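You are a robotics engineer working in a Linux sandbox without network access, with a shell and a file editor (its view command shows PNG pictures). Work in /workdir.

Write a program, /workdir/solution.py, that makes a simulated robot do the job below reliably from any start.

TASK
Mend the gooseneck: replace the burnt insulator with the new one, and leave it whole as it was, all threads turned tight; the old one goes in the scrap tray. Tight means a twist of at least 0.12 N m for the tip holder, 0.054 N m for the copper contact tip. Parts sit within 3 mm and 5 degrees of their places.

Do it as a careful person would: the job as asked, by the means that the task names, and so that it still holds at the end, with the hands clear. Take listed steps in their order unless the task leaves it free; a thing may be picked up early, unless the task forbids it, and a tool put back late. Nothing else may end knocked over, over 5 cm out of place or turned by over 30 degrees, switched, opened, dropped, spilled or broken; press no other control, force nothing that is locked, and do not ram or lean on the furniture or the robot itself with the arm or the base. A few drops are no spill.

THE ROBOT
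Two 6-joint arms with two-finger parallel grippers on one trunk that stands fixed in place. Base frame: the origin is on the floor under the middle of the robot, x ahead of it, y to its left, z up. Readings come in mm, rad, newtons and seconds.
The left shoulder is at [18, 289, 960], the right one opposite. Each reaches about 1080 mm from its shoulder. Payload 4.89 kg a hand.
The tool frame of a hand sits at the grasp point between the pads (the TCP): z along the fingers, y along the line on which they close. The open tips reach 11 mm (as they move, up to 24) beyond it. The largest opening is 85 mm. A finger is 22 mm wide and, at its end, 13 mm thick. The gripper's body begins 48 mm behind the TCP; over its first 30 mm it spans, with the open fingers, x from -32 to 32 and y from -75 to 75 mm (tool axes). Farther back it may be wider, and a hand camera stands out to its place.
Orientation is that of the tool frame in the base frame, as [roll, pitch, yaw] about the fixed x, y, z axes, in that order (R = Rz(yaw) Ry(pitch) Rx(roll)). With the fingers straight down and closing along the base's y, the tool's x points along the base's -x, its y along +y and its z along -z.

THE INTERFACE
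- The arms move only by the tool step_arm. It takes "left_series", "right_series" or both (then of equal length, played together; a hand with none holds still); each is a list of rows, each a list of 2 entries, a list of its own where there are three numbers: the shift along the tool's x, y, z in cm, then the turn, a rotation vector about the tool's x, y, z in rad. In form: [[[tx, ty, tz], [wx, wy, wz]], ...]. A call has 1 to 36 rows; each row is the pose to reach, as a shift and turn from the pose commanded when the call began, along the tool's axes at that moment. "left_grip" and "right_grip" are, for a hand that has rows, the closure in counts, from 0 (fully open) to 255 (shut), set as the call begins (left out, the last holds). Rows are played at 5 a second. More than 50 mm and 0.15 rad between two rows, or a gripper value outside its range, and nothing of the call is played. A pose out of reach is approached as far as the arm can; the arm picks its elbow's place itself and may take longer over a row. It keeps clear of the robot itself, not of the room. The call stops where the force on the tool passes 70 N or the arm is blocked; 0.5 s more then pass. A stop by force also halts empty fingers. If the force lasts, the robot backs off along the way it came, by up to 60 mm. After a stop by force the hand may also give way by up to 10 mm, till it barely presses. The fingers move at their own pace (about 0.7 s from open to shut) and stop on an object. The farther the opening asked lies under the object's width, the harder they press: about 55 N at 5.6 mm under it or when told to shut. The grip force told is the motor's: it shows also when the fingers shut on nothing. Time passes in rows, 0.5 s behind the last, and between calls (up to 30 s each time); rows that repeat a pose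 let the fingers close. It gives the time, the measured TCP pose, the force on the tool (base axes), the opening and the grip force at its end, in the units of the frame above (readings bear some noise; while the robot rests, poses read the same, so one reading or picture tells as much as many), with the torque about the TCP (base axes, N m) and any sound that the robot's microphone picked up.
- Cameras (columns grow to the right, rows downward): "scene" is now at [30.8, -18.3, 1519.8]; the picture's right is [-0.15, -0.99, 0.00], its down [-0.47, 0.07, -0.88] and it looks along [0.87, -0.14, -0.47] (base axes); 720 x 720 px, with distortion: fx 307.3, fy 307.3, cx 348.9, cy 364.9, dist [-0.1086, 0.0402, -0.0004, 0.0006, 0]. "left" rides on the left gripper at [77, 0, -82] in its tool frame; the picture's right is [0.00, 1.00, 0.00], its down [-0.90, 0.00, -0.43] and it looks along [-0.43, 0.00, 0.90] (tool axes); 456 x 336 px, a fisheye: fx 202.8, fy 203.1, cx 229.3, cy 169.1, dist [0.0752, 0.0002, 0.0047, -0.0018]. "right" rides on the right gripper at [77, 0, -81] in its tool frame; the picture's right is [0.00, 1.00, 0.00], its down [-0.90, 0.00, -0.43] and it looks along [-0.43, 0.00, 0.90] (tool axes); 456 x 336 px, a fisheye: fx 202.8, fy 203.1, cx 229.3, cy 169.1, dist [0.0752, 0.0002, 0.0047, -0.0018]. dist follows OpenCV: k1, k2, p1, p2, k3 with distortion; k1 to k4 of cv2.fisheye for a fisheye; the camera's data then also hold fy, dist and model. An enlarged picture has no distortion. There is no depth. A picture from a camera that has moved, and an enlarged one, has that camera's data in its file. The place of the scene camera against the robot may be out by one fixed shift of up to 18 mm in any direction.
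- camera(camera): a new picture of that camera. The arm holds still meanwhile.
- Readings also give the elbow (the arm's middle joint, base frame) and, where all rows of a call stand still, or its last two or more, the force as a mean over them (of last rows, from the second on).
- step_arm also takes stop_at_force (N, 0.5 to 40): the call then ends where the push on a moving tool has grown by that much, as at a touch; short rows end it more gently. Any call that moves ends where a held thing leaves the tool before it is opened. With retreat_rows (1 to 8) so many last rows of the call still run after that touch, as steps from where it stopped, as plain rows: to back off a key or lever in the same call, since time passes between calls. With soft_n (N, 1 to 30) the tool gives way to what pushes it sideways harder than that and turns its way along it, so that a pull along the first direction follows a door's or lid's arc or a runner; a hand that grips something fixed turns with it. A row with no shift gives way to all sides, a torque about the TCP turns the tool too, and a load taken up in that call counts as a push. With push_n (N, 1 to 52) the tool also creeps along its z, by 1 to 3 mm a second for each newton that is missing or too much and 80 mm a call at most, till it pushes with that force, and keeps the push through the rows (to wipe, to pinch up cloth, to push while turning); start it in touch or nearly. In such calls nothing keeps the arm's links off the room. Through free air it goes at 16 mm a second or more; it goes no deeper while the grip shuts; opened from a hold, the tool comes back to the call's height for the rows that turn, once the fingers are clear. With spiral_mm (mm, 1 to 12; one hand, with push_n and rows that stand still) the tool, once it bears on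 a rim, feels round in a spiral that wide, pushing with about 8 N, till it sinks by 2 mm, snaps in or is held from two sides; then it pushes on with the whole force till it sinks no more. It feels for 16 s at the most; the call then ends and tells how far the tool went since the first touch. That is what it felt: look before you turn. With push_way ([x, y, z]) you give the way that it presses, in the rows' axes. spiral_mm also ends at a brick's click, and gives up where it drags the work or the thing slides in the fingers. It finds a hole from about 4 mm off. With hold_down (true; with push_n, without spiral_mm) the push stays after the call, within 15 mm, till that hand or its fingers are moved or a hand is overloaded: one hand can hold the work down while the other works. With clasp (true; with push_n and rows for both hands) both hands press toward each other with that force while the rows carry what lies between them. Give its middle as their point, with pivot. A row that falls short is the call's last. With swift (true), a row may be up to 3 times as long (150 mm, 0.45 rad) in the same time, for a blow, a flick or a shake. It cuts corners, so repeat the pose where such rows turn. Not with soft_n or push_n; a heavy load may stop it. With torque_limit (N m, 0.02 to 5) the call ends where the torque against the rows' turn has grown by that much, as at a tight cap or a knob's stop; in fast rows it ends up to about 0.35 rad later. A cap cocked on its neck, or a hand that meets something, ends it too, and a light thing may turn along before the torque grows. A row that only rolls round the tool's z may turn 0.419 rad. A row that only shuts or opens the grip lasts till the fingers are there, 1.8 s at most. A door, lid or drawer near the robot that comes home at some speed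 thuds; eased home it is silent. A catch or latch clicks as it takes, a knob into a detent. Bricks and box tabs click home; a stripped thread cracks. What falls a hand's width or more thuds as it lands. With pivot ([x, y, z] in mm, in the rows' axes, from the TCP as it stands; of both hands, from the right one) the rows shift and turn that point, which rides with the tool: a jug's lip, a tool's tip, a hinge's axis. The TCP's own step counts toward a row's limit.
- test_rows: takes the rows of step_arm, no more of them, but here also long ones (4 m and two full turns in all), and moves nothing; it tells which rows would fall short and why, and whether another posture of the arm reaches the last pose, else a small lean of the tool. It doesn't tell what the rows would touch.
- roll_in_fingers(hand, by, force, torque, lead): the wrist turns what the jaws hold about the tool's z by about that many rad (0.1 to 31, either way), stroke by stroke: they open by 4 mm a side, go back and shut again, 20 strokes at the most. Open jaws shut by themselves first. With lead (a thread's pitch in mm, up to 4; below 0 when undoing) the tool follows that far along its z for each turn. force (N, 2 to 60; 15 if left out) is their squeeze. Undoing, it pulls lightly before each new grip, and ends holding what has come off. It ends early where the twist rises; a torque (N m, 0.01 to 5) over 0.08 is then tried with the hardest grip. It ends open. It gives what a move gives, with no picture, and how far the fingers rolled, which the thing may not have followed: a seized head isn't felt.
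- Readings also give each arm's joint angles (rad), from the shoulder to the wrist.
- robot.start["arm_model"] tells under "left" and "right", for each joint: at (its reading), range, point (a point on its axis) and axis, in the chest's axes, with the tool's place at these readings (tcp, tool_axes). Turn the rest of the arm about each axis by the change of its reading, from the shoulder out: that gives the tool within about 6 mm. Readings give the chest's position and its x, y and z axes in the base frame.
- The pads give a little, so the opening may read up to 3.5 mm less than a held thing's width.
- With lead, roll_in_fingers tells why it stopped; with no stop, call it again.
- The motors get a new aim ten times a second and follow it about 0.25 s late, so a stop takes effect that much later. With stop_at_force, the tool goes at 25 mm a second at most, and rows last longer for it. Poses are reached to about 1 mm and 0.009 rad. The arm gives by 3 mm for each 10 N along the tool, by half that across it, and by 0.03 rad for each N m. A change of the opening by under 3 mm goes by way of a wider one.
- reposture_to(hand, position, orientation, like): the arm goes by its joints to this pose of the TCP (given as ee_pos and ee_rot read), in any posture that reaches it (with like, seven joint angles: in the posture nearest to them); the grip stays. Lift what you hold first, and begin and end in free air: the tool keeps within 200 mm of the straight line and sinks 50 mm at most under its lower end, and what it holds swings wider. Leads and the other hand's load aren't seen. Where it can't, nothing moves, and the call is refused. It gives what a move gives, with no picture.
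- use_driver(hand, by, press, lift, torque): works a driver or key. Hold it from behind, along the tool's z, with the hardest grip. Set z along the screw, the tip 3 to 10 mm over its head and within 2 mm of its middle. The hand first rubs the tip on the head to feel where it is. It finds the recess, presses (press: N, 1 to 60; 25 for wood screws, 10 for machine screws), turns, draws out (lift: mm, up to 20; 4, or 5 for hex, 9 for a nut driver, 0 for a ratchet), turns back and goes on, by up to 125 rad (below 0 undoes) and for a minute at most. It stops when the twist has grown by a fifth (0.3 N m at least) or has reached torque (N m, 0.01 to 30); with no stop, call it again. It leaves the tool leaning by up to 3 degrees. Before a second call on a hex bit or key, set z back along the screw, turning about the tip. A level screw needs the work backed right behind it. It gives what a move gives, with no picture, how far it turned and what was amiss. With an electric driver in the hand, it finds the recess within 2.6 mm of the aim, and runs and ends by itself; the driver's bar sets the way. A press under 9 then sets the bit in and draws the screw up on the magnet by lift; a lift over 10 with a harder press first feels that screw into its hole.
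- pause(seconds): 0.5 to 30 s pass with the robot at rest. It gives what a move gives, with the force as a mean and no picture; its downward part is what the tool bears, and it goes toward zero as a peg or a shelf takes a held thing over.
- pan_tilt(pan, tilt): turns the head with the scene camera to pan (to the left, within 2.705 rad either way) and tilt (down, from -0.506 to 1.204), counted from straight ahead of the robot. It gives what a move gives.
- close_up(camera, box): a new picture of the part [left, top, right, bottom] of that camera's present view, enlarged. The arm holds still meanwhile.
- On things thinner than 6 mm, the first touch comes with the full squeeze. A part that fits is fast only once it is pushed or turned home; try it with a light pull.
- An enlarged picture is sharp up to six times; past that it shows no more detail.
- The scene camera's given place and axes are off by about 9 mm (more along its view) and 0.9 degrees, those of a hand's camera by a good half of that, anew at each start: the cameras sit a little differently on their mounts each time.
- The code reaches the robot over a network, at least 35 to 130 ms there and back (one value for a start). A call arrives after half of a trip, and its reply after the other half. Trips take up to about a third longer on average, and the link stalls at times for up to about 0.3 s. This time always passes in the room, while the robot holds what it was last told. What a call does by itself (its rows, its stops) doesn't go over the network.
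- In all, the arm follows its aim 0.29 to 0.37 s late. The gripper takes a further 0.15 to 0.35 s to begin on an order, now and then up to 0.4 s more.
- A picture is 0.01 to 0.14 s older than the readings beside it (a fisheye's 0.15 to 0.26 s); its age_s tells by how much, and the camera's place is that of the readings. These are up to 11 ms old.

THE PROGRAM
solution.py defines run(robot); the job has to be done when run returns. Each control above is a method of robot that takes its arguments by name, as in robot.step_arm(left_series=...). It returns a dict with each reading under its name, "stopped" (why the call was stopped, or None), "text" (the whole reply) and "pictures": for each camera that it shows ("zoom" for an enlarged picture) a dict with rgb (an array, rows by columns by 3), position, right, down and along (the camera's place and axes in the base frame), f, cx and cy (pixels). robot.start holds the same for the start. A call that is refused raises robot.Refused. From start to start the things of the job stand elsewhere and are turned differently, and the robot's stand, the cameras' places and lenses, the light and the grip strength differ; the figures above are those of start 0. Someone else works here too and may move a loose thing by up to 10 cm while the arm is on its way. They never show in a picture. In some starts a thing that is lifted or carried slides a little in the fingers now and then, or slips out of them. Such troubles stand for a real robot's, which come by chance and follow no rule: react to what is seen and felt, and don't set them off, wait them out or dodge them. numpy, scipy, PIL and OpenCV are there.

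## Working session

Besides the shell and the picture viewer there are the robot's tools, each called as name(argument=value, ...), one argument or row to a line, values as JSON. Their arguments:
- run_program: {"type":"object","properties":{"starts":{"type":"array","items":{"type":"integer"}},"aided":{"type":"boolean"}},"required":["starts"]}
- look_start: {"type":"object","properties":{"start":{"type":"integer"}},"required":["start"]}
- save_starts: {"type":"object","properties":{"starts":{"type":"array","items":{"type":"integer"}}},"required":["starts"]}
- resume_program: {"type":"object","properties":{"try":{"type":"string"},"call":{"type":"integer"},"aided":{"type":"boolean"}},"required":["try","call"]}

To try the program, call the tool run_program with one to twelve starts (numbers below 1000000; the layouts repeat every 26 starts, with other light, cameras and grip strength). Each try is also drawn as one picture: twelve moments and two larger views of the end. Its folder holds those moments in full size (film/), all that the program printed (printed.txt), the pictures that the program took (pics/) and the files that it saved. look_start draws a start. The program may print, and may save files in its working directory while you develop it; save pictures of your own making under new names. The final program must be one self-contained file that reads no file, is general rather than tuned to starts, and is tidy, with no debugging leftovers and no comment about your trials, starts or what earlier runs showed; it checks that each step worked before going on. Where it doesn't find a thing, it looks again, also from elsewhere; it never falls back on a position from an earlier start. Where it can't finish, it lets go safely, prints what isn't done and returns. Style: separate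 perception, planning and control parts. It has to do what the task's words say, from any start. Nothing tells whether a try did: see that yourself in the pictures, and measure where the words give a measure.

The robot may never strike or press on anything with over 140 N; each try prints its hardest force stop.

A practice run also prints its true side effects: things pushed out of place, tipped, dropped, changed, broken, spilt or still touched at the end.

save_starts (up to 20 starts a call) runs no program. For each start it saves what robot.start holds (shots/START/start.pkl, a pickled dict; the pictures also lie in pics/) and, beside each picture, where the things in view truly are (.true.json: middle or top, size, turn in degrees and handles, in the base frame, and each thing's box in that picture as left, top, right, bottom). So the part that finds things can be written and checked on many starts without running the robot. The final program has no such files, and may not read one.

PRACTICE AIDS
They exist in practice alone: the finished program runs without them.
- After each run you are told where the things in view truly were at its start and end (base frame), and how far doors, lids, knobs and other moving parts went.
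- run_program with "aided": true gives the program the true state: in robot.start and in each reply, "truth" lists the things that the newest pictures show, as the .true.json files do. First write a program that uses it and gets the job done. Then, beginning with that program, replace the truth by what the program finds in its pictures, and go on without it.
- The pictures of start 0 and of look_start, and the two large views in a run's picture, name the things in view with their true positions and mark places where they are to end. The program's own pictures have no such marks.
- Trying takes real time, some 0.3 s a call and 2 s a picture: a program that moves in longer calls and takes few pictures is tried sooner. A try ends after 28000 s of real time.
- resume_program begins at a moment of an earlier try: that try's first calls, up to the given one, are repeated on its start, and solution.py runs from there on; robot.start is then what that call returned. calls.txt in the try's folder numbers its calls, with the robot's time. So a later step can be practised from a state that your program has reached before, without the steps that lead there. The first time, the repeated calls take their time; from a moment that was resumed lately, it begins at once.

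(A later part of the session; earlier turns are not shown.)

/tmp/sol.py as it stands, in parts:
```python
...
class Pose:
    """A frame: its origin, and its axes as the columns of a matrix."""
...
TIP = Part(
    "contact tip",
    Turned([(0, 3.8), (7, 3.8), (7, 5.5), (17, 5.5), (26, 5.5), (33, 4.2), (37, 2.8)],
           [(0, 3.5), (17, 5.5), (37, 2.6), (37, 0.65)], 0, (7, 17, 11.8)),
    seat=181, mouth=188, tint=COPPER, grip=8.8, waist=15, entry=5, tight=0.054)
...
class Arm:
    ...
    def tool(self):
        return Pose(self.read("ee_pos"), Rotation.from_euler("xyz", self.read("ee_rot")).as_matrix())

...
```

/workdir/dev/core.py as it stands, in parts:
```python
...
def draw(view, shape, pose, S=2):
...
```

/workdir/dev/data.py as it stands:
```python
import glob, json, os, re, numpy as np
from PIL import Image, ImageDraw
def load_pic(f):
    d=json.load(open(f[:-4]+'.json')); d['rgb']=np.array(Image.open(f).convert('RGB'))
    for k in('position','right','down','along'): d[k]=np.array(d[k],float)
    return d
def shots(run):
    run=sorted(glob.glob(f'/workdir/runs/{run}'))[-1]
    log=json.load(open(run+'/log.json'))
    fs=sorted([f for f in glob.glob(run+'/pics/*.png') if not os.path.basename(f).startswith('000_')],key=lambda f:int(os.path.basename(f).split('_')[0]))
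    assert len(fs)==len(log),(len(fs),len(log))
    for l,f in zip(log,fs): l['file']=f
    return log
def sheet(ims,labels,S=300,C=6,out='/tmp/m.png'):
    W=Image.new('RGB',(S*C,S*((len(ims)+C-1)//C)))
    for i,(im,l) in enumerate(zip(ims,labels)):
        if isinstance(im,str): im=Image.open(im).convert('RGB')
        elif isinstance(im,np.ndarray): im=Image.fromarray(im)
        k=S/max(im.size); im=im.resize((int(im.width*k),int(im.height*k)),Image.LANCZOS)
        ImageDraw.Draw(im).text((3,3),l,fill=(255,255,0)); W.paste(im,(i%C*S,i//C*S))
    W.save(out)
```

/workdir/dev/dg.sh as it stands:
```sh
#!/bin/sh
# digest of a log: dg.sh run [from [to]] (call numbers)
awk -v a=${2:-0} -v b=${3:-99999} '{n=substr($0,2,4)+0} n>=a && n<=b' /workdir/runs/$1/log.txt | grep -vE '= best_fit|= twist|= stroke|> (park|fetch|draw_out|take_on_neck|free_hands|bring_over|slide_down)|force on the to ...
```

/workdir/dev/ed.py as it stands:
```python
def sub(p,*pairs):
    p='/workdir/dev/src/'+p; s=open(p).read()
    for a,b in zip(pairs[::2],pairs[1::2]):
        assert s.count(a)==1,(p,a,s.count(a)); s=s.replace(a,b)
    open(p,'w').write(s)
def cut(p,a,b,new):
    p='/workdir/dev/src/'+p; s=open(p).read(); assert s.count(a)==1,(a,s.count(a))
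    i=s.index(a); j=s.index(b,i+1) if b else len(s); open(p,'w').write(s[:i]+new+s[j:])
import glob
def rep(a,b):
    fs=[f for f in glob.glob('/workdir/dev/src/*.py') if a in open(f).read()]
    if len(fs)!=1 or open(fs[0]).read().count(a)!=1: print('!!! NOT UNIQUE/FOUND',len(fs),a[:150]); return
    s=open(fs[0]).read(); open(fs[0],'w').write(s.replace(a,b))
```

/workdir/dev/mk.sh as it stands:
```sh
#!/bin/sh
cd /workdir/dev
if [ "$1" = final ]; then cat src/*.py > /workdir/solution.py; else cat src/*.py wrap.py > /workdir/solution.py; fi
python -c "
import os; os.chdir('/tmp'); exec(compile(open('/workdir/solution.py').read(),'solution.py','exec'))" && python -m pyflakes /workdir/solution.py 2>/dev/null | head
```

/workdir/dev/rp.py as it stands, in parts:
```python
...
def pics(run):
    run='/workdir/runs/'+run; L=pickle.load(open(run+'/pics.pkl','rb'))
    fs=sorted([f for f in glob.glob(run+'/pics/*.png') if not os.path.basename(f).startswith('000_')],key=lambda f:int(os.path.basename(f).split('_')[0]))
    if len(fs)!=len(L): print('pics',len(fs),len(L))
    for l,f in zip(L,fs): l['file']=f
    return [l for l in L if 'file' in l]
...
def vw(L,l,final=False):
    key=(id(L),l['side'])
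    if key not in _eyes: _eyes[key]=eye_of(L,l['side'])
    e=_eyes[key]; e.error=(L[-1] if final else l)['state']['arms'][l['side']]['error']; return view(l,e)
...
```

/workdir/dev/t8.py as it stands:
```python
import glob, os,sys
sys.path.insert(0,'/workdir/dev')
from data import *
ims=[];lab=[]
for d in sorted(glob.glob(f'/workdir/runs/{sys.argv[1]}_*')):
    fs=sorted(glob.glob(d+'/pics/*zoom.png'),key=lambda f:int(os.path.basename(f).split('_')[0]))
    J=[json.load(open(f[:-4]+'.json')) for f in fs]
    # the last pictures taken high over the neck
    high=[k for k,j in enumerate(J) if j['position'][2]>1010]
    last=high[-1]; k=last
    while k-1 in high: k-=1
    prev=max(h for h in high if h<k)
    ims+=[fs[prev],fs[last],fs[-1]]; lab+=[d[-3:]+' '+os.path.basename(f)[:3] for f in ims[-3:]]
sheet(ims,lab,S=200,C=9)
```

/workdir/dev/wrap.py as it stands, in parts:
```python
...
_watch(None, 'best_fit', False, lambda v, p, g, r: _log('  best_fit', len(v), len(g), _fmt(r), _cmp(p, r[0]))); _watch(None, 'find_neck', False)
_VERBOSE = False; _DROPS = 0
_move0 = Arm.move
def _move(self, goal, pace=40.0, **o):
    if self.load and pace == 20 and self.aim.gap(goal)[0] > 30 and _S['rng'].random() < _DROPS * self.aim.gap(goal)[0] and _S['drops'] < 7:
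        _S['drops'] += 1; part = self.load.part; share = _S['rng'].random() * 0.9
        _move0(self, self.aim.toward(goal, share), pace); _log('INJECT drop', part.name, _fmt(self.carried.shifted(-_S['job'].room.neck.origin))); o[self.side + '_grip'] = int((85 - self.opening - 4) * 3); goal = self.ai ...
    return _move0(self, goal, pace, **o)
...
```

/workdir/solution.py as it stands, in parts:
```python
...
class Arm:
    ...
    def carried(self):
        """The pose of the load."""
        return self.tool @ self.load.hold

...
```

View /tmp/m.png

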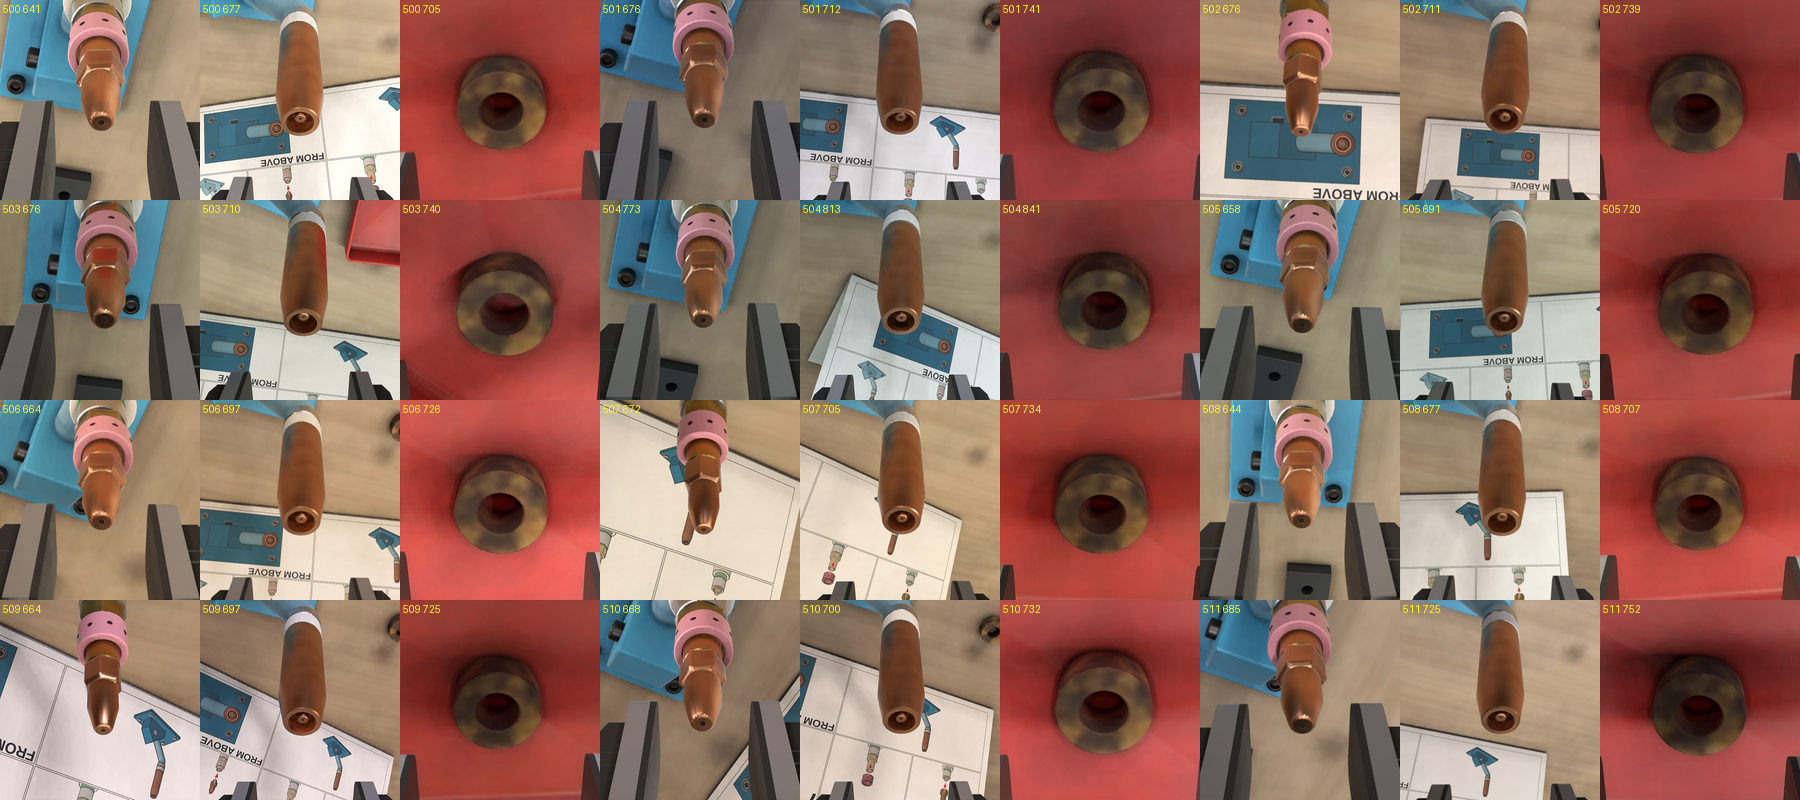

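run_program(
  starts=[512,513,514,515,516,517,518,519,520,521,522,523],
)

```text
start 512: the program ran to its end; ended at 1206 s after 660 calls; force stops 0; side effects: none; picture: runs/039_start512/film.png
truly, at the start (base frame, mm): new insulator middle [768.0, -333.0, 747.0], turned -16.0 degrees; long nozzle middle [840.0, -190.0, 916.0], turned -90.0 degrees; burnt insulator middle [840.0, -190.0, 865.0], turned -90.0 degrees; neck scrap top [840.0, 160.0, 744.0], turned -90.0 degrees
truly, at the end (base frame, mm): new insulator middle [840.0, -190.0, 865.0], turned -24.0 degrees; long nozzle middle [840.0, -190.0, 916.0], turned -91.0 degrees; burnt insulator middle [839.0, 158.0, 751.0], turned -68.0 degrees; neck scrap top [840.0, 160.0, 744.0], turned -90.0 degrees
The tip holder took a twist of 0.28 N m; it needs 0.12 N m.
The contact tip took a twist of 0.21 N m; it needs 0.054 N m.
Done: the neck is whole and tight, and the burnt insulator is in the scrap tray.

start 513: the program ran to its end; ended at 1202 s after 695 calls; force stops 0; side effects: none; picture: runs/039_start513/film.png
truly, at the start (base frame, mm): new insulator middle [999.0, -301.0, 747.0], turned 36.0 degrees; long nozzle middle [890.0, -190.0, 916.0], turned -90.0 degrees; burnt insulator middle [890.0, -190.0, 865.0], turned -90.0 degrees; neck scrap top [890.0, 160.0, 744.0], turned -90.0 degrees
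truly, at the end (base frame, mm): new insulator middle [890.0, -190.0, 865.0], turned 25.0 degrees; long nozzle middle [890.0, -190.0, 916.0], turned -93.0 degrees; burnt insulator middle [892.0, 160.0, 751.0], turned -52.0 degrees; neck scrap top [890.0, 160.0, 744.0], turned -90.0 degrees
The tip holder took a twist of 0.24 N m; it needs 0.12 N m.
The contact tip took a twist of 0.20 N m; it needs 0.054 N m.
Done: the neck is whole and tight, and the burnt insulator is in the scrap tray.

start 514: the program ran to its end; ended at 1243 s after 709 calls; force stops 0; side effects: none; picture: runs/039_start514/film.png
truly, at the start (base frame, mm): new insulator middle [646.0, -447.0, 747.0], turned -28.0 degrees; long nozzle middle [790.0, -190.0, 916.0], turned -90.0 degrees; burnt insulator middle [790.0, -190.0, 865.0], turned -90.0 degrees; neck scrap top [790.0, 160.0, 744.0], turned -90.0 degrees
truly, at the end (base frame, mm): new insulator middle [790.0, -190.0, 865.0], turned -6.0 degrees; long nozzle middle [790.0, -190.0, 916.0], turned -94.0 degrees; burnt insulator middle [790.0, 158.0, 751.0], turned -68.0 degrees; neck scrap top [790.0, 160.0, 744.0], turned -90.0 degrees
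While trying to fit the steel sleeve: it is not where it was.
The tip holder took a twist of 0.30 N m; it needs 0.12 N m.
The contact tip took a twist of 0.24 N m; it needs 0.054 N m.
Done: the neck is whole and tight, and the burnt insulator is in the scrap tray.

start 515: the program ran to its end; ended at 1500 s after 846 calls; force stops 0; side effects: none; picture: runs/039_start515/film.png
truly, at the start (base frame, mm): new insulator middle [784.0, -422.0, 747.0], turned 40.0 degrees; long nozzle middle [840.0, -190.0, 916.0], turned -90.0 degrees; burnt insulator middle [840.0, -190.0, 865.0], turned -90.0 degrees; neck scrap top [840.0, 160.0, 744.0], turned -90.0 degrees
truly, at the end (base frame, mm): new insulator middle [840.0, -190.0, 865.0], turned 55.0 degrees; long nozzle middle [841.0, -190.0, 916.0], turned -90.0 degrees; burnt insulator middle [841.0, 158.0, 751.0], turned -79.0 degrees; neck scrap top [840.0, 160.0, 744.0], turned -90.0 degrees
The tip holder took a twist of 0.31 N m; it needs 0.12 N m.
While trying to fit the contact tip: it does not slide down.
While trying to fit the contact tip: it does not slide down.
The contact tip took a twist of 0.17 N m; it needs 0.054 N m.
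Done: the neck is whole and tight, and the burnt insulator is in the scrap tray.

start 516: the program ran to its end; ended at 1315 s after 713 calls; force stops 0; side effects: none; picture: runs/039_start516/film.png
truly, at the start (base frame, mm): new insulator middle [705.0, -148.0, 747.0], turned 79.0 degrees; long nozzle middle [840.0, -40.0, 916.0], turned -90.0 degrees; burnt insulator middle [840.0, -40.0, 865.0], turned -90.0 degrees; neck scrap top [840.0, 310.0, 744.0], turned -90.0 degrees
truly, at the end (base frame, mm): new insulator middle [840.0, -41.0, 865.0], turned 84.0 degrees; long nozzle middle [841.0, -41.0, 916.0], turned -90.0 degrees; burnt insulator middle [840.0, 308.0, 751.0], turned -63.0 degrees; neck scrap top [840.0, 310.0, 744.0], turned -90.0 degrees
While trying to take off the gas diffuser: it slipped out of the fingers.
The tip holder took a twist of 0.25 N m; it needs 0.12 N m.
The contact tip took a twist of 0.22 N m; it needs 0.054 N m.
While trying to scrap the burnt insulator: it is not where it was.
Done: the neck is whole and tight, and the burnt insulator is in the scrap tray.

start 517: the program ran to its end; ended at 1217 s after 669 calls; force stops 0; side effects: none; picture: runs/039_start517/film.png
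truly, at the start (base frame, mm): new insulator middle [801.0, -371.0, 747.0], turned -87.0 degrees; long nozzle middle [840.0, -90.0, 916.0], turned -90.0 degrees; burnt insulator middle [840.0, -90.0, 865.0], turned -90.0 degrees; neck scrap top [840.0, 260.0, 744.0], turned -90.0 degrees
truly, at the end (base frame, mm): new insulator middle [840.0, -90.0, 865.0], turned -69.0 degrees; long nozzle middle [840.0, -90.0, 916.0], turned -92.0 degrees; burnt insulator middle [838.0, 263.0, 751.0], turned -71.0 degrees; neck scrap top [840.0, 260.0, 744.0], turned -90.0 degrees
The tip holder took a twist of 0.28 N m; it needs 0.12 N m.
The contact tip took a twist of 0.20 N m; it needs 0.054 N m.
Done: the neck is whole and tight, and the burnt insulator is in the scrap tray.

start 518: the program ran to its end; ended at 1184 s after 669 calls; force stops 0; side effects: none; picture: runs/039_start518/film.png
truly, at the start (base frame, mm): new insulator middle [717.0, -296.0, 747.0], turned 7.0 degrees; long nozzle middle [790.0, -40.0, 916.0], turned -90.0 degrees; burnt insulator middle [790.0, -40.0, 865.0], turned -90.0 degrees; neck scrap top [790.0, 310.0, 744.0], turned -90.0 degrees
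truly, at the end (base frame, mm): new insulator middle [790.0, -41.0, 865.0], turned 23.0 degrees; long nozzle middle [790.0, -40.0, 916.0], turned -90.0 degrees; burnt insulator middle [791.0, 311.0, 751.0], turned -67.0 degrees; neck scrap top [790.0, 310.0, 744.0], turned -90.0 degrees
The tip holder took a twist of 0.26 N m; it needs 0.12 N m.
The contact tip took a twist of 0.23 N m; it needs 0.054 N m.
Done: the neck is whole and tight, and the burnt insulator is in the scrap tray.

start 519: the program ran to its end; ended at 1330 s after 752 calls; force stops 0; side effects: none; picture: runs/039_start519/film.png
truly, at the start (base frame, mm): new insulator middle [661.0, -292.0, 747.0], turned -135.0 degrees; long nozzle middle [790.0, -140.0, 916.0], turned -90.0 degrees; burnt insulator middle [790.0, -140.0, 865.0], turned -90.0 degrees; neck scrap top [790.0, 210.0, 744.0], turned -90.0 degrees
truly, at the end (base frame, mm): new insulator middle [790.0, -140.0, 865.0], turned -127.0 degrees; long nozzle middle [790.0, -140.0, 916.0], turned -91.0 degrees; burnt insulator middle [791.0, 210.0, 751.0], turned -78.0 degrees; neck scrap top [790.0, 210.0, 744.0], turned -90.0 degrees
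The tip holder took a twist of 0.29 N m; it needs 0.12 N m.
The contact tip took a twist of 0.20 N m; it needs 0.054 N m.
While trying to scrap the burnt insulator: it is not where it was.
Done: the neck is whole and tight, and the burnt insulator is in the scrap tray.

start 520: the program ran to its end; ended at 1246 s after 669 calls; force stops 0; side effects: none; picture: runs/039_start520/film.png
truly, at the start (base frame, mm): new insulator middle [793.0, -211.0, 747.0], turned -23.0 degrees; long nozzle middle [890.0, -140.0, 916.0], turned -90.0 degrees; burnt insulator middle [890.0, -140.0, 865.0], turned -90.0 degrees; neck scrap top [890.0, 210.0, 744.0], turned -90.0 degrees
truly, at the end (base frame, mm): new insulator middle [890.0, -140.0, 865.0], turned -22.0 degrees; long nozzle middle [891.0, -140.0, 916.0], turned -90.0 degrees; burnt insulator middle [890.0, 212.0, 751.0], turned -68.0 degrees; neck scrap top [890.0, 210.0, 744.0], turned -90.0 degrees
The tip holder took a twist of 0.28 N m; it needs 0.12 N m.
The contact tip took a twist of 0.15 N m; it needs 0.054 N m.
Done: the neck is whole and tight, and the burnt insulator is in the scrap tray.

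start 521: the program ran to its end; ended at 1230 s after 709 calls; force stops 0; side effects: none; picture: runs/039_start521/film.png
truly, at the start (base frame, mm): new insulator middle [840.0, -123.0, 747.0], turned 68.0 degrees; long nozzle middle [790.0, -190.0, 916.0], turned -90.0 degrees; burnt insulator middle [790.0, -190.0, 865.0], turned -90.0 degrees; neck scrap top [790.0, 160.0, 744.0], turned -90.0 degrees
truly, at the end (base frame, mm): new insulator middle [790.0, -190.0, 865.0], turned 166.0 degrees; long nozzle middle [790.0, -190.0, 916.0], turned -91.0 degrees; burnt insulator middle [790.0, 158.0, 751.0], turned -68.0 degrees; neck scrap top [790.0, 160.0, 744.0], turned -90.0 degrees
The tip holder took a twist of 0.30 N m; it needs 0.12 N m.
The contact tip took a twist of 0.23 N m; it needs 0.054 N m.
Done: the neck is whole and tight, and the burnt insulator is in the scrap tray.

start 522: the program ran to its end; ended at 1259 s after 717 calls; force stops 0; side effects: none; picture: runs/039_start522/film.png
truly, at the start (base frame, mm): new insulator middle [759.0, -380.0, 747.0], turned -120.0 degrees; long nozzle middle [790.0, -40.0, 916.0], turned -90.0 degrees; burnt insulator middle [790.0, -40.0, 865.0], turned -90.0 degrees; neck scrap top [790.0, 310.0, 744.0], turned -90.0 degrees
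truly, at the end (base frame, mm): new insulator middle [790.0, -40.0, 865.0], turned -95.0 degrees; long nozzle middle [791.0, -40.0, 916.0], turned -90.0 degrees; burnt insulator middle [791.0, 307.0, 751.0], turned -68.0 degrees; neck scrap top [790.0, 310.0, 744.0], turned -90.0 degrees
While trying to fit the steel sleeve: it slipped out of the fingers.
The tip holder took a twist of 0.31 N m; it needs 0.12 N m.
The contact tip took a twist of 0.25 N m; it needs 0.054 N m.
Done: the neck is whole and tight, and the burnt insulator is in the scrap tray.

start 523: the program ran to its end; ended at 1171 s after 637 calls; force stops 0; side effects: none; picture: runs/039_start523/film.png
truly, at the start (base frame, mm): new insulator middle [775.0, -255.0, 747.0], turned -144.0 degrees; long nozzle middle [890.0, -140.0, 916.0], turned -90.0 degrees; burnt insulator middle [890.0, -140.0, 865.0], turned -90.0 degrees; neck scrap top [890.0, 210.0, 744.0], turned -90.0 degrees
truly, at the end (base frame, mm): new insulator middle [890.0, -140.0, 865.0], turned -137.0 degrees; long nozzle middle [890.0, -140.0, 916.0], turned -97.0 degrees; burnt insulator middle [892.0, 211.0, 751.0], turned -67.0 degrees; neck scrap top [890.0, 210.0, 744.0], turned -90.0 degrees
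The tip holder took a twist of 0.33 N m; it needs 0.12 N m.
The contact tip took a twist of 0.24 N m; it needs 0.054 N m.
Done: the neck is whole and tight, and the burnt insulator is in the scrap tray.
```

```bash
cd /workdir/dev; n=$(grep -m1 "> fit contact tip" ../runs/039_start515/log.txt | cut -c2-5); W=200 ./dg.sh 039_start515 $n $((n+200)) | grep -v weakest | head -90
```

```text
[ 559 925.0] = see_on_neck gas diffuser -> True (P(839.2,-190.0,905.7 y-1.57 t0) 0.621) 
[ 559 925.0] > fit contact tip
[ 559 925.0] > pick_up right contact tip
[ 563 932.9] = see right contact tip 10 -> P(859.7,-441.8,744.5 y0.37 t0) fit=0.77 
[ 569 940.0] = see right contact tip 4 -> P(860.0,-441.8,744.6 y0.38 t0) fit=0.79 
[ 570 942.0] = take_hold L(contact tip P(0.0,-0.0,33.0 y2.58 t180) ) open=12.4 gf=41.9 at P(860.1,-442.0,777.9 y2.95 t180) 
[ 573 945.1] = check_hold L(contact tip P(0.0,-0.0,33.0 y2.58 t180) ) open=12.4 
[ 579 961.4] = check_hold L(contact tip P(0.0,-0.0,33.0 y2.58 t180) ) open=12.4 
[ 582 965.2] = check_hold L(contact tip P(0.0,-0.0,33.0 y2.58 t180) ) open=12.4 
[ 590 978.7] = check_hold L(contact tip P(0.0,-0.0,33.0 y2.58 t180) ) open=12.4 
[ 590 978.7] = slide_down -> False over=11.7 xy=[ 0.5 -0.6] 
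[ 590 978.7] TROUBLE it does not slide down | fit contact tip S(840.2,-190.0,970.5 y2.92 l-0.00) open 12.4 41.5 F [0.6, 0.2, -0.4]
[ 592 981.8] > stand_in_block right
[ 599 1000.1] = find_fixture right Slab -> P(859.8,-419.4,739.5 y-1.57 t0) cpu5
[ 602 1005.0] = check_hold L(contact tip P(0.1,0.1,37.1 y2.61 t180) ) open=12.4 
[ 605 1007.8] = check_hold L(contact tip P(0.1,0.1,37.1 y2.61 t180) ) open=12.4 
[ 609 1030.4] = slide_down -> True over=-0.4 xy=[ 19.1 -249.2] 
[ 613 1034.7] = see right contact tip 6 -> P(859.0,-438.3,744.5 y0.36 t0) fit=0.77 
[ 613 1034.7] > search contact tip
[ 617 1040.1] best_fit 1 6 (P(855.2,-438.4,751.5 y0.90 t0) 0.469) 
[ 624 1055.3] best_fit 2 133 (P(858.6,-438.0,744.5 y0.34 t0) 0.544) 
[ 624 1055.3] = _confirm right contact tip P(855.2,-438.4,751.5 y0.90 t0) -> (P(858.6,-438.0,744.5 y0.34 t0) 0.544) cpu21
[ 624 1055.3] = search P(858.6,-438.0,744.5 y0.34 t0) cpu28
[ 624 1055.3] > fit contact tip
[ 624 1055.3] > pick_up right contact tip
[ 628 1081.8] = see right contact tip 10 -> P(858.9,-438.1,744.5 y0.36 t0) fit=0.75 
[ 633 1088.1] = see right contact tip 4 -> P(859.3,-438.2,744.5 y0.36 t0) fit=0.79 
[ 634 1090.0] = take_hold L(contact tip P(0.0,-0.0,33.0 y2.59 t180) ) open=12.2 gf=42.0 at P(859.1,-438.4,777.6 y2.95 t180) 
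[ 637 1093.1] = check_hold L(contact tip P(0.0,-0.0,33.0 y2.59 t180) ) open=12.2 
[ 643 1110.1] = check_hold L(contact tip P(0.0,-0.0,33.0 y2.59 t180) ) open=12.2 
[ 646 1114.1] = check_hold L(contact tip P(0.0,-0.0,33.0 y2.59 t180) ) open=12.2 
[ 658 1156.5] = check_hold L(contact tip P(0.0,-0.0,33.0 y2.59 t180) ) open=12.2 
[ 658 1156.5] = slide_down -> False over=12.1 xy=[ 0.9 -1.3] 
[ 658 1156.5] TROUBLE it does not slide down | fit contact tip S(839.9,-190.4,970.5 y2.92 l-0.03) open 12.2 41.6 F [0.0, -0.2, -0.5]
[ 660 1159.4] > stand_in_block right
[ 667 1176.9] = find_fixture right Slab -> P(860.7,-415.7,739.5 y-1.62 t0) cpu4
[ 670 1181.4] = check_hold L(contact tip P(0.0,-0.0,33.0 y2.59 t180) ) open=12.2 
[ 673 1184.1] = check_hold L(contact tip P(0.0,-0.0,33.0 y2.59 t180) ) open=12.2 
[ 681 1193.9] = see right contact tip 6 -> P(860.1,-438.6,744.5 y0.37 t0) fit=0.74 
[ 681 1193.9] > search contact tip
[ 685 1199.0] best_fit 1 4 (P(857.3,-438.0,751.5 y0.40 t0) 0.569) 
[ 692 1213.8] best_fit 2 147 (P(860.1,-438.6,744.1 y0.30 t0) 0.58) 
[ 692 1213.8] = _confirm right contact tip P(857.3,-438.0,751.5 y0.40 t0) -> (P(860.1,-438.6,744.1 y0.30 t0) 0.58) cpu22
[ 692 1213.8] = search P(860.1,-438.6,744.1 y0.30 t0) cpu28
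[ 692 1213.8] > fit contact tip
[ 692 1213.8] > pick_up right contact tip
[ 696 1240.9] = see right contact tip 10 -> P(860.4,-438.4,744.1 y0.35 t0) fit=0.77 
[ 703 1248.7] = see right contact tip 4 -> P(860.4,-438.5,744.1 y0.32 t0) fit=0.76 
[ 704 1250.6] = take_hold L(contact tip P(0.0,-0.0,33.0 y2.60 t180) ) open=12.5 gf=41.9 at P(860.1,-438.7,777.5 y2.96 t180) 
[ 707 1253.7] = check_hold L(contact tip P(0.0,-0.0,33.0 y2.60 t180) ) open=12.5 
[ 713 1270.4] = check_hold L(contact tip P(0.0,-0.0,33.0 y2.60 t180) ) open=12.5 
[ 716 1274.4] = check_hold L(contact tip P(0.0,-0.0,33.0 y2.60 t180) ) open=12.5 
[ 721 1282.9] = slide_down -> True over=0.3 xy=[ 0.3 -0.7] 
[ 721 1282.9] > screw_home contact tip
[ 731 1301.7] = take_hold L(contact tip P(0.0,0.0,33.0 y0.88 t180) ) open=12.4 gf=41.5 at P(839.0,-189.1,956.7 y-0.69 t180) 
[ 737 1315.9] = take_hold L(contact tip P(0.0,0.0,33.0 y0.89 t180) ) open=12.6 gf=41.2 at P(839.7,-189.9,955.8 y-0.68 t180) 
[ 743 1330.2] = take_hold L(contact tip P(0.0,0.0,33.0 y0.89 t180) ) open=12.2 gf=41.2 at P(839.2,-189.3,955.7 y-0.68 t180) 
[ 749 1344.6] = take_hold L(contact tip P(0.0,0.0,33.0 y0.89 t180) ) open=12.3 gf=41.6 at P(840.1,-190.1,954.2 y-0.68 t180) 
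[ 750 1349.9] stop: (right hand): the torque grew by the amount asked; the commanded pose is now the measured one at [840.0, -190.0, 953.3] F [0.2, 0.2, 0.1]
[ 750 1349.9] > tighten contact tip
```

```bash
cd /workdir/dev; for s in 514 516 519; do echo == $s; grep -B5 -A12 "TROUBLE it is not where" ../runs/039_start$s/log.txt | grep -vE "weakest|best_fit" | cut -c1-190; done; python t8.py 039
```

```text
== 514
[ 344  625.3]  = see_on_neck green ring -> True (P(789.3,-191.1,873.4 y-1.57 t0) 0.601)  
[ 344  625.3] > fit steel sleeve
[ 344  625.3]  > fetch right steel sleeve method
[ 344  625.3]   > pick_up right steel sleeve
[ 350  634.6]    = see right steel sleeve 10 -> P(689.1,-59.7,739.8 y-1.38 t0) fit=0.84  
[ 355  640.7]    TROUBLE it is not where it was | see right steel sleeve 4 S(687.4,-59.3,765.8 y0.33 l0.00) open 37.8 0.1 F [-0.6, -0.1, -0.5]
[ 355  640.7] > free_hands 
[ 357  644.4] > search steel sleeve
[ 371  667.2]  = _confirm right steel sleeve P(746.4,15.4,739.8 y-0.00 t0) -> (P(747.4,15.9,739.6 y0.00 t0) 0.604)  cpu12
[ 371  667.2] = search  -> None P(747.4,15.9,739.6 y0.00 t0)  cpu15
[ 371  667.2] > fit steel sleeve
[ 371  667.2]  > fetch right steel sleeve method
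[ 371  667.2]   > pick_up right steel sleeve
[ 376  685.1]    = see right steel sleeve 10 -> P(747.2,15.9,739.6 y0.00 t0) fit=0.83  
== 516
[ 660 1200.3]  = snap_home  -> None foot=P(0.7,0.1,132.8 y-1.55 t0) F=[1.2, 0.3, 0.2] 
[ 664 1205.6]  = see_on_neck gas nozzle -> True (P(839.5,-41.0,872.4 y-1.57 t1) 0.85)  cpu5
[ 664 1205.6] > scrap burnt insulator
[ 664 1205.6]  > fetch left burnt insulator function
[ 665 1215.2]   > pick_up left burnt insulator
[ 669 1223.2]    TROUBLE it is not where it was | see left burnt insulator 10 S(459.7,-420.0,1169.8 y0.00 l0.00) open 38.8 0.0 F [0.1, -0.3, -0.8]
[ 669 1223.2] > free_hands 
[ 671 1226.3] > search burnt insulator
[ 683 1250.8]  = _confirm right burnt insulator P(760.8,-37.9,739.7 y-0.00 t0) -> (P(761.1,-37.7,739.3 y-0.00 t0) 0.708)  cpu11
[ 683 1250.8] = search  -> None P(761.1,-37.7,739.3 y-0.00 t0)  cpu15
[ 683 1250.8] > scrap burnt insulator
[ 683 1250.8]  > fetch left burnt insulator function
[ 684 1266.8]   > pick_up left burnt insulator
[ 687 1273.0]    = see left burnt insulator 10 -> P(761.9,-38.4,739.3 y-0.00 t0) fit=0.76  
== 519
[ 686 1204.9]  = see_on_neck gas nozzle -> True (P(790.2,-140.1,872.2 y-1.57 t0) 0.865)  cpu5
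[ 686 1204.9] > scrap burnt insulator
[ 686 1204.9]  > fetch left burnt insulator function
[ 687 1213.8]   > pick_up left burnt insulator
[ 691 1221.6]    = see left burnt insulator 10 -> P(811.9,-20.7,739.8 y-1.43 t0) fit=0.84  
[ 699 1230.8]    TROUBLE it is not where it was | see left burnt insulator 4 S(459.7,-419.9,1170.2 y0.00 l0.00) open 39.1 0.1 F [-0.2, 0.5, 0.7]
[ 699 1230.8] > free_hands 
[ 701 1234.7] > search burnt insulator
[ 714 1262.3]  = _confirm right burnt insulator P(782.6,36.2,739.7 y-0.00 t0) -> (P(782.8,36.4,739.3 y-0.00 t0) 0.828)  cpu8
[ 714 1262.3] = search  -> None P(782.8,36.4,739.3 y-0.00 t0)  cpu13
[ 714 1262.3] > scrap burnt insulator
[ 714 1262.3]  > fetch left burnt insulator function
[ 716 1277.7]   > pick_up left burnt insulator
[ 719 1283.8]    = see left burnt insulator 10 -> P(784.1,36.3,739.3 y-0.00 t0) fit=0.83  
```

View /tmp/m.png

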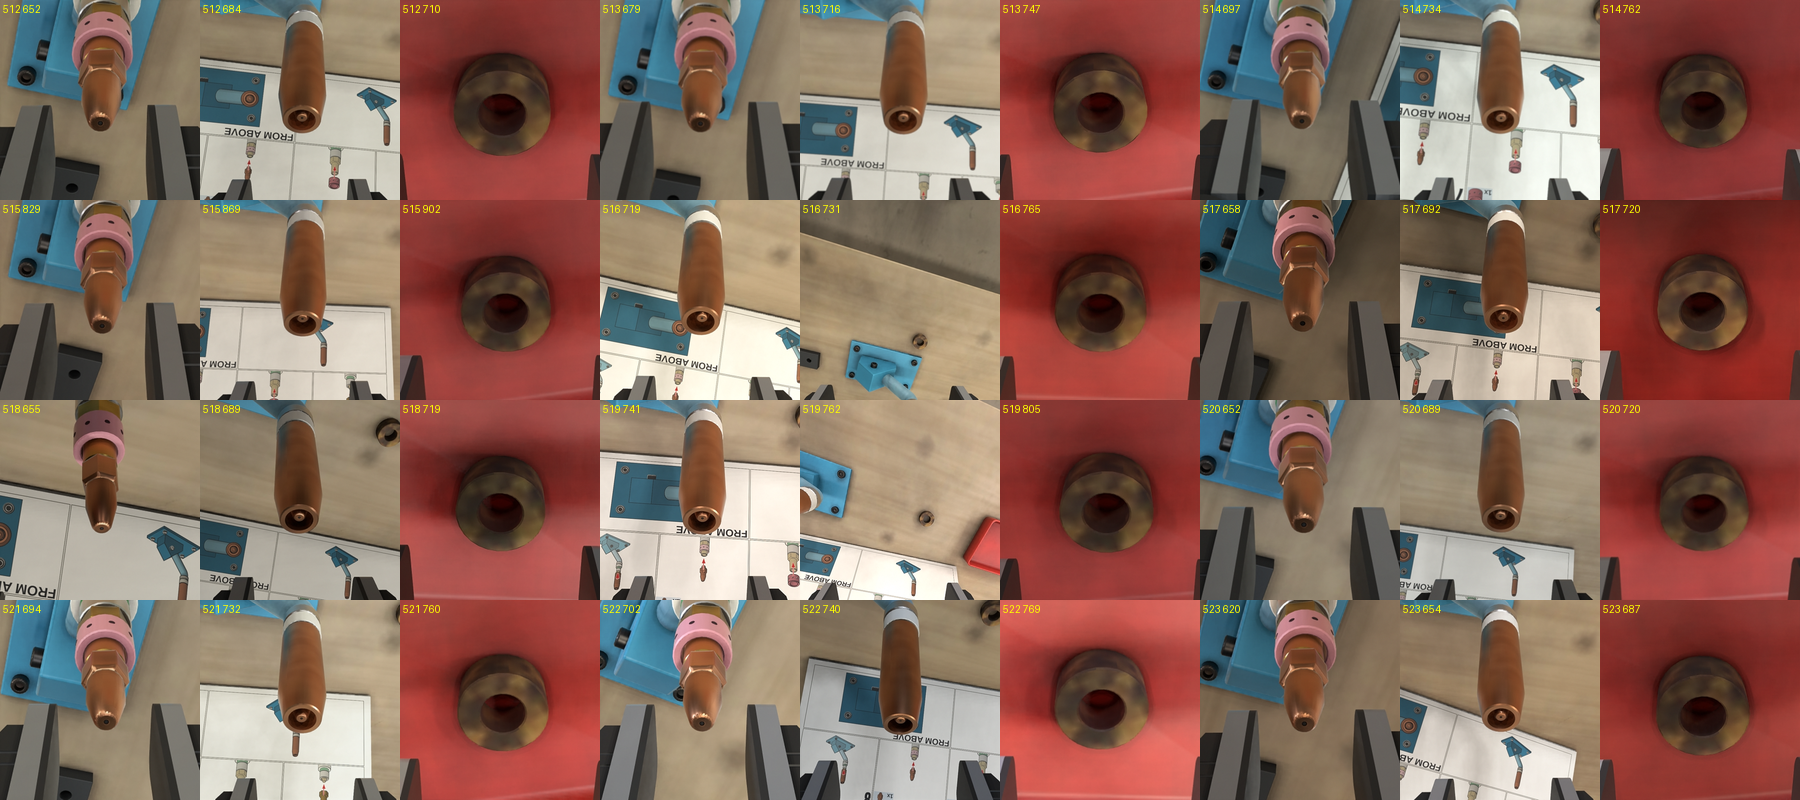

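```bash
cd /workdir/dev; awk '{n=substr($0,2,4)+0} (n>=580 && n<=590)||(n>=644&&n<=658)||(n>=714&&n<=722)' ../runs/039_start515/log.txt | cut -c1-260; cat > t32.py <<'E'
from rp import *
L=pics('039_start515'); ls=[l for l in L if l['tag'].startswith('check_hold') and 570<=l['n']<=720]
ims=[]
for l in ls:
    v=vw(L,l); ld=l['state']['arms']['right']['load']; ims.append(draw(v,TIP.shape,v.tool@Pose(*ld[1])))
sheet(ims,[str(l['n']) for l in ls],S=300,C=5)
E
python t32.py
```

```text
[ 582  965.2]   = check_hold  -> None L(contact tip P(0.0,-0.0,33.0 y2.58 t180) sq=True) open=12.4  
[ 584  967.5]  > slide_down right 927.539 2
[ 585  970.3]   stop: stopped in row 3 (right hand): it sank and bears again, or is held from two sides; the commanded pose is now the measured one at [839.9, -190.0, 961.0] F [1.6, 0.3, 0.1]
[ 586  973.5]   stop: stopped in row 3 (right hand): it sank and bears again, or is held from two sides; the commanded pose is now the measured one at [839.9, -190.0, 961.0] F [0.9, 1.3, 0.1]
[ 587  976.4]   stop: stopped in row 3 (right hand): it sank and bears again, or is held from two sides; the commanded pose is now the measured one at [839.9, -190.0, 961.0] F [-0.1, 0.3, 0.3]
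[ 587  976.4]   > draw_out right 927.539
[ 590  978.7]    = check_hold  -> None L(contact tip P(0.0,-0.0,33.0 y2.58 t180) sq=True) open=12.4  
[ 590  978.7]  = slide_down  -> False over=11.7 xy=[ 0.5 -0.6] 
[ 590  978.7]  TROUBLE it does not slide down | fit contact tip S(840.2,-190.0,970.5 y2.92 l-0.00) open 12.4 41.5 F [0.6, 0.2, -0.4]
[ 590  978.7] > free_hands 
[ 646 1114.1]   = check_hold  -> None L(contact tip P(0.0,-0.0,33.0 y2.59 t180) sq=True) open=12.2  
[ 652 1119.9]  > slide_down right 927.539 2
[ 653 1124.1]   stop: stopped in row 3 (right hand): it sank and bears again, or is held from two sides; the commanded pose is now the measured one at [839.9, -190.1, 960.8] F [1.6, 1.1, 0.7]
[ 655 1154.2]   stop: stopped in row 3 (right hand): it sank and bears again, or is held from two sides; the commanded pose is now the measured one at [839.9, -190.7, 960.8] F [-1.4, -0.4, 1.0]
[ 655 1154.2]   > draw_out right 927.539
[ 658 1156.5]    = check_hold  -> None L(contact tip P(0.0,-0.0,33.0 y2.59 t180) sq=True) open=12.2  
[ 658 1156.5]  = slide_down  -> False over=12.1 xy=[ 0.9 -1.3] 
[ 658 1156.5]  TROUBLE it does not slide down | fit contact tip S(839.9,-190.4,970.5 y2.92 l-0.03) open 12.2 41.6 F [0.0, -0.2, -0.5]
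[ 658 1156.5] > free_hands 
[ 716 1274.4]   = check_hold  -> None L(contact tip P(0.0,-0.0,33.0 y2.60 t180) sq=True) open=12.5  
[ 720 1278.5]  > slide_down right 927.539 2
[ 721 1282.9]   stop: stopped in row 3 (right hand): it sank and bears again, or is held from two sides; the commanded pose is now the measured one at [840.1, -190.0, 958.8] F [1.3, -0.3, -0.7]
[ 721 1282.9]  = slide_down  -> True over=0.3 xy=[ 0.3 -0.7] 
[ 721 1282.9]  > screw_home contact tip
[ 722 1290.3]   = stroke -1 5 -> (3.865 False) S(840.0,-190.0,957.4 y-2.78 l-0.00) open=12.5 F=[0.1, 0.0, 2.9] 
```

View /tmp/m.png

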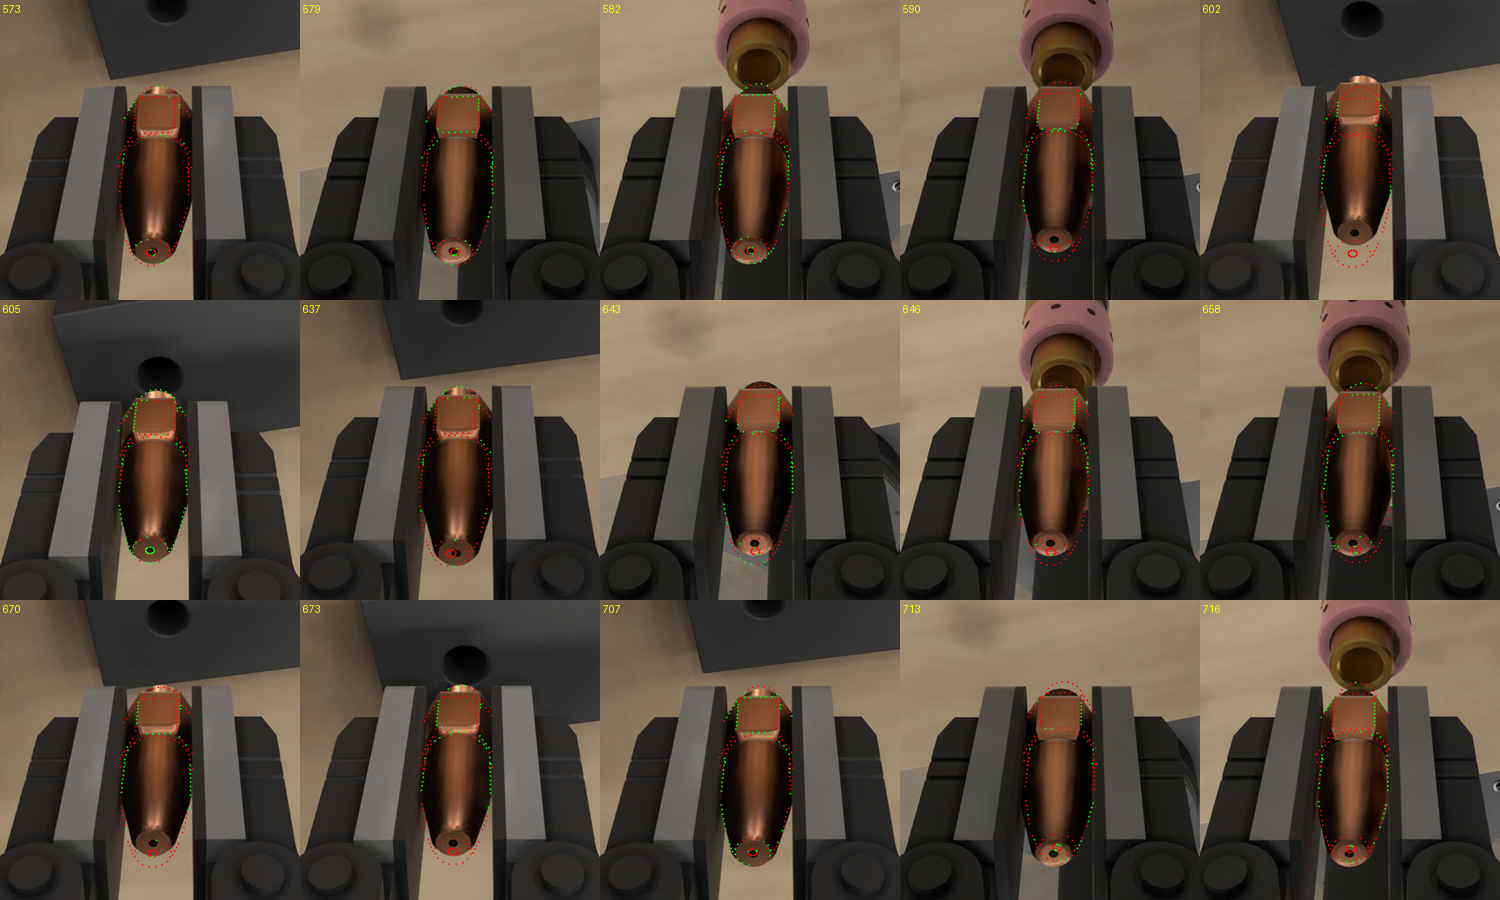

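```bash
cd /workdir/dev; cp -r src src_039; python - <<'E'
from ed import rep
rep("""            if arm.carried.origin[2] < height - depth + 2.2:
                return True
            stalls += arm.carried.origin[2] > before - 1
""","""            stalls += arm.carried.origin[2] > before - 1
            short = arm.carried.origin[2] - (height - depth)
            if short < 2.2 + stalls / 2:    # a load that has crept down in the fingers seems to stop early
                return True
""")
E
./mk.sh final; cp ../solution.py final_040.py
sed -i "s/_DROPS = 0/_DROPS = 1 \/ 800/; s/_S\['drops'\] < 7/_S['drops'] < 5/" wrap.py; ./mk.sh; grep -n "_DROPS" ../solution.py | cut -c1-200
```

```text
2069:_VERBOSE = False; _DROPS = 1 / 800
2072:    if self.load and pace == 20 and self.aim.gap(goal)[0] > 30 and _S['rng'].random() < _DROPS * self.aim.gap(goal)[0] and _S['drops'] < 5:
```

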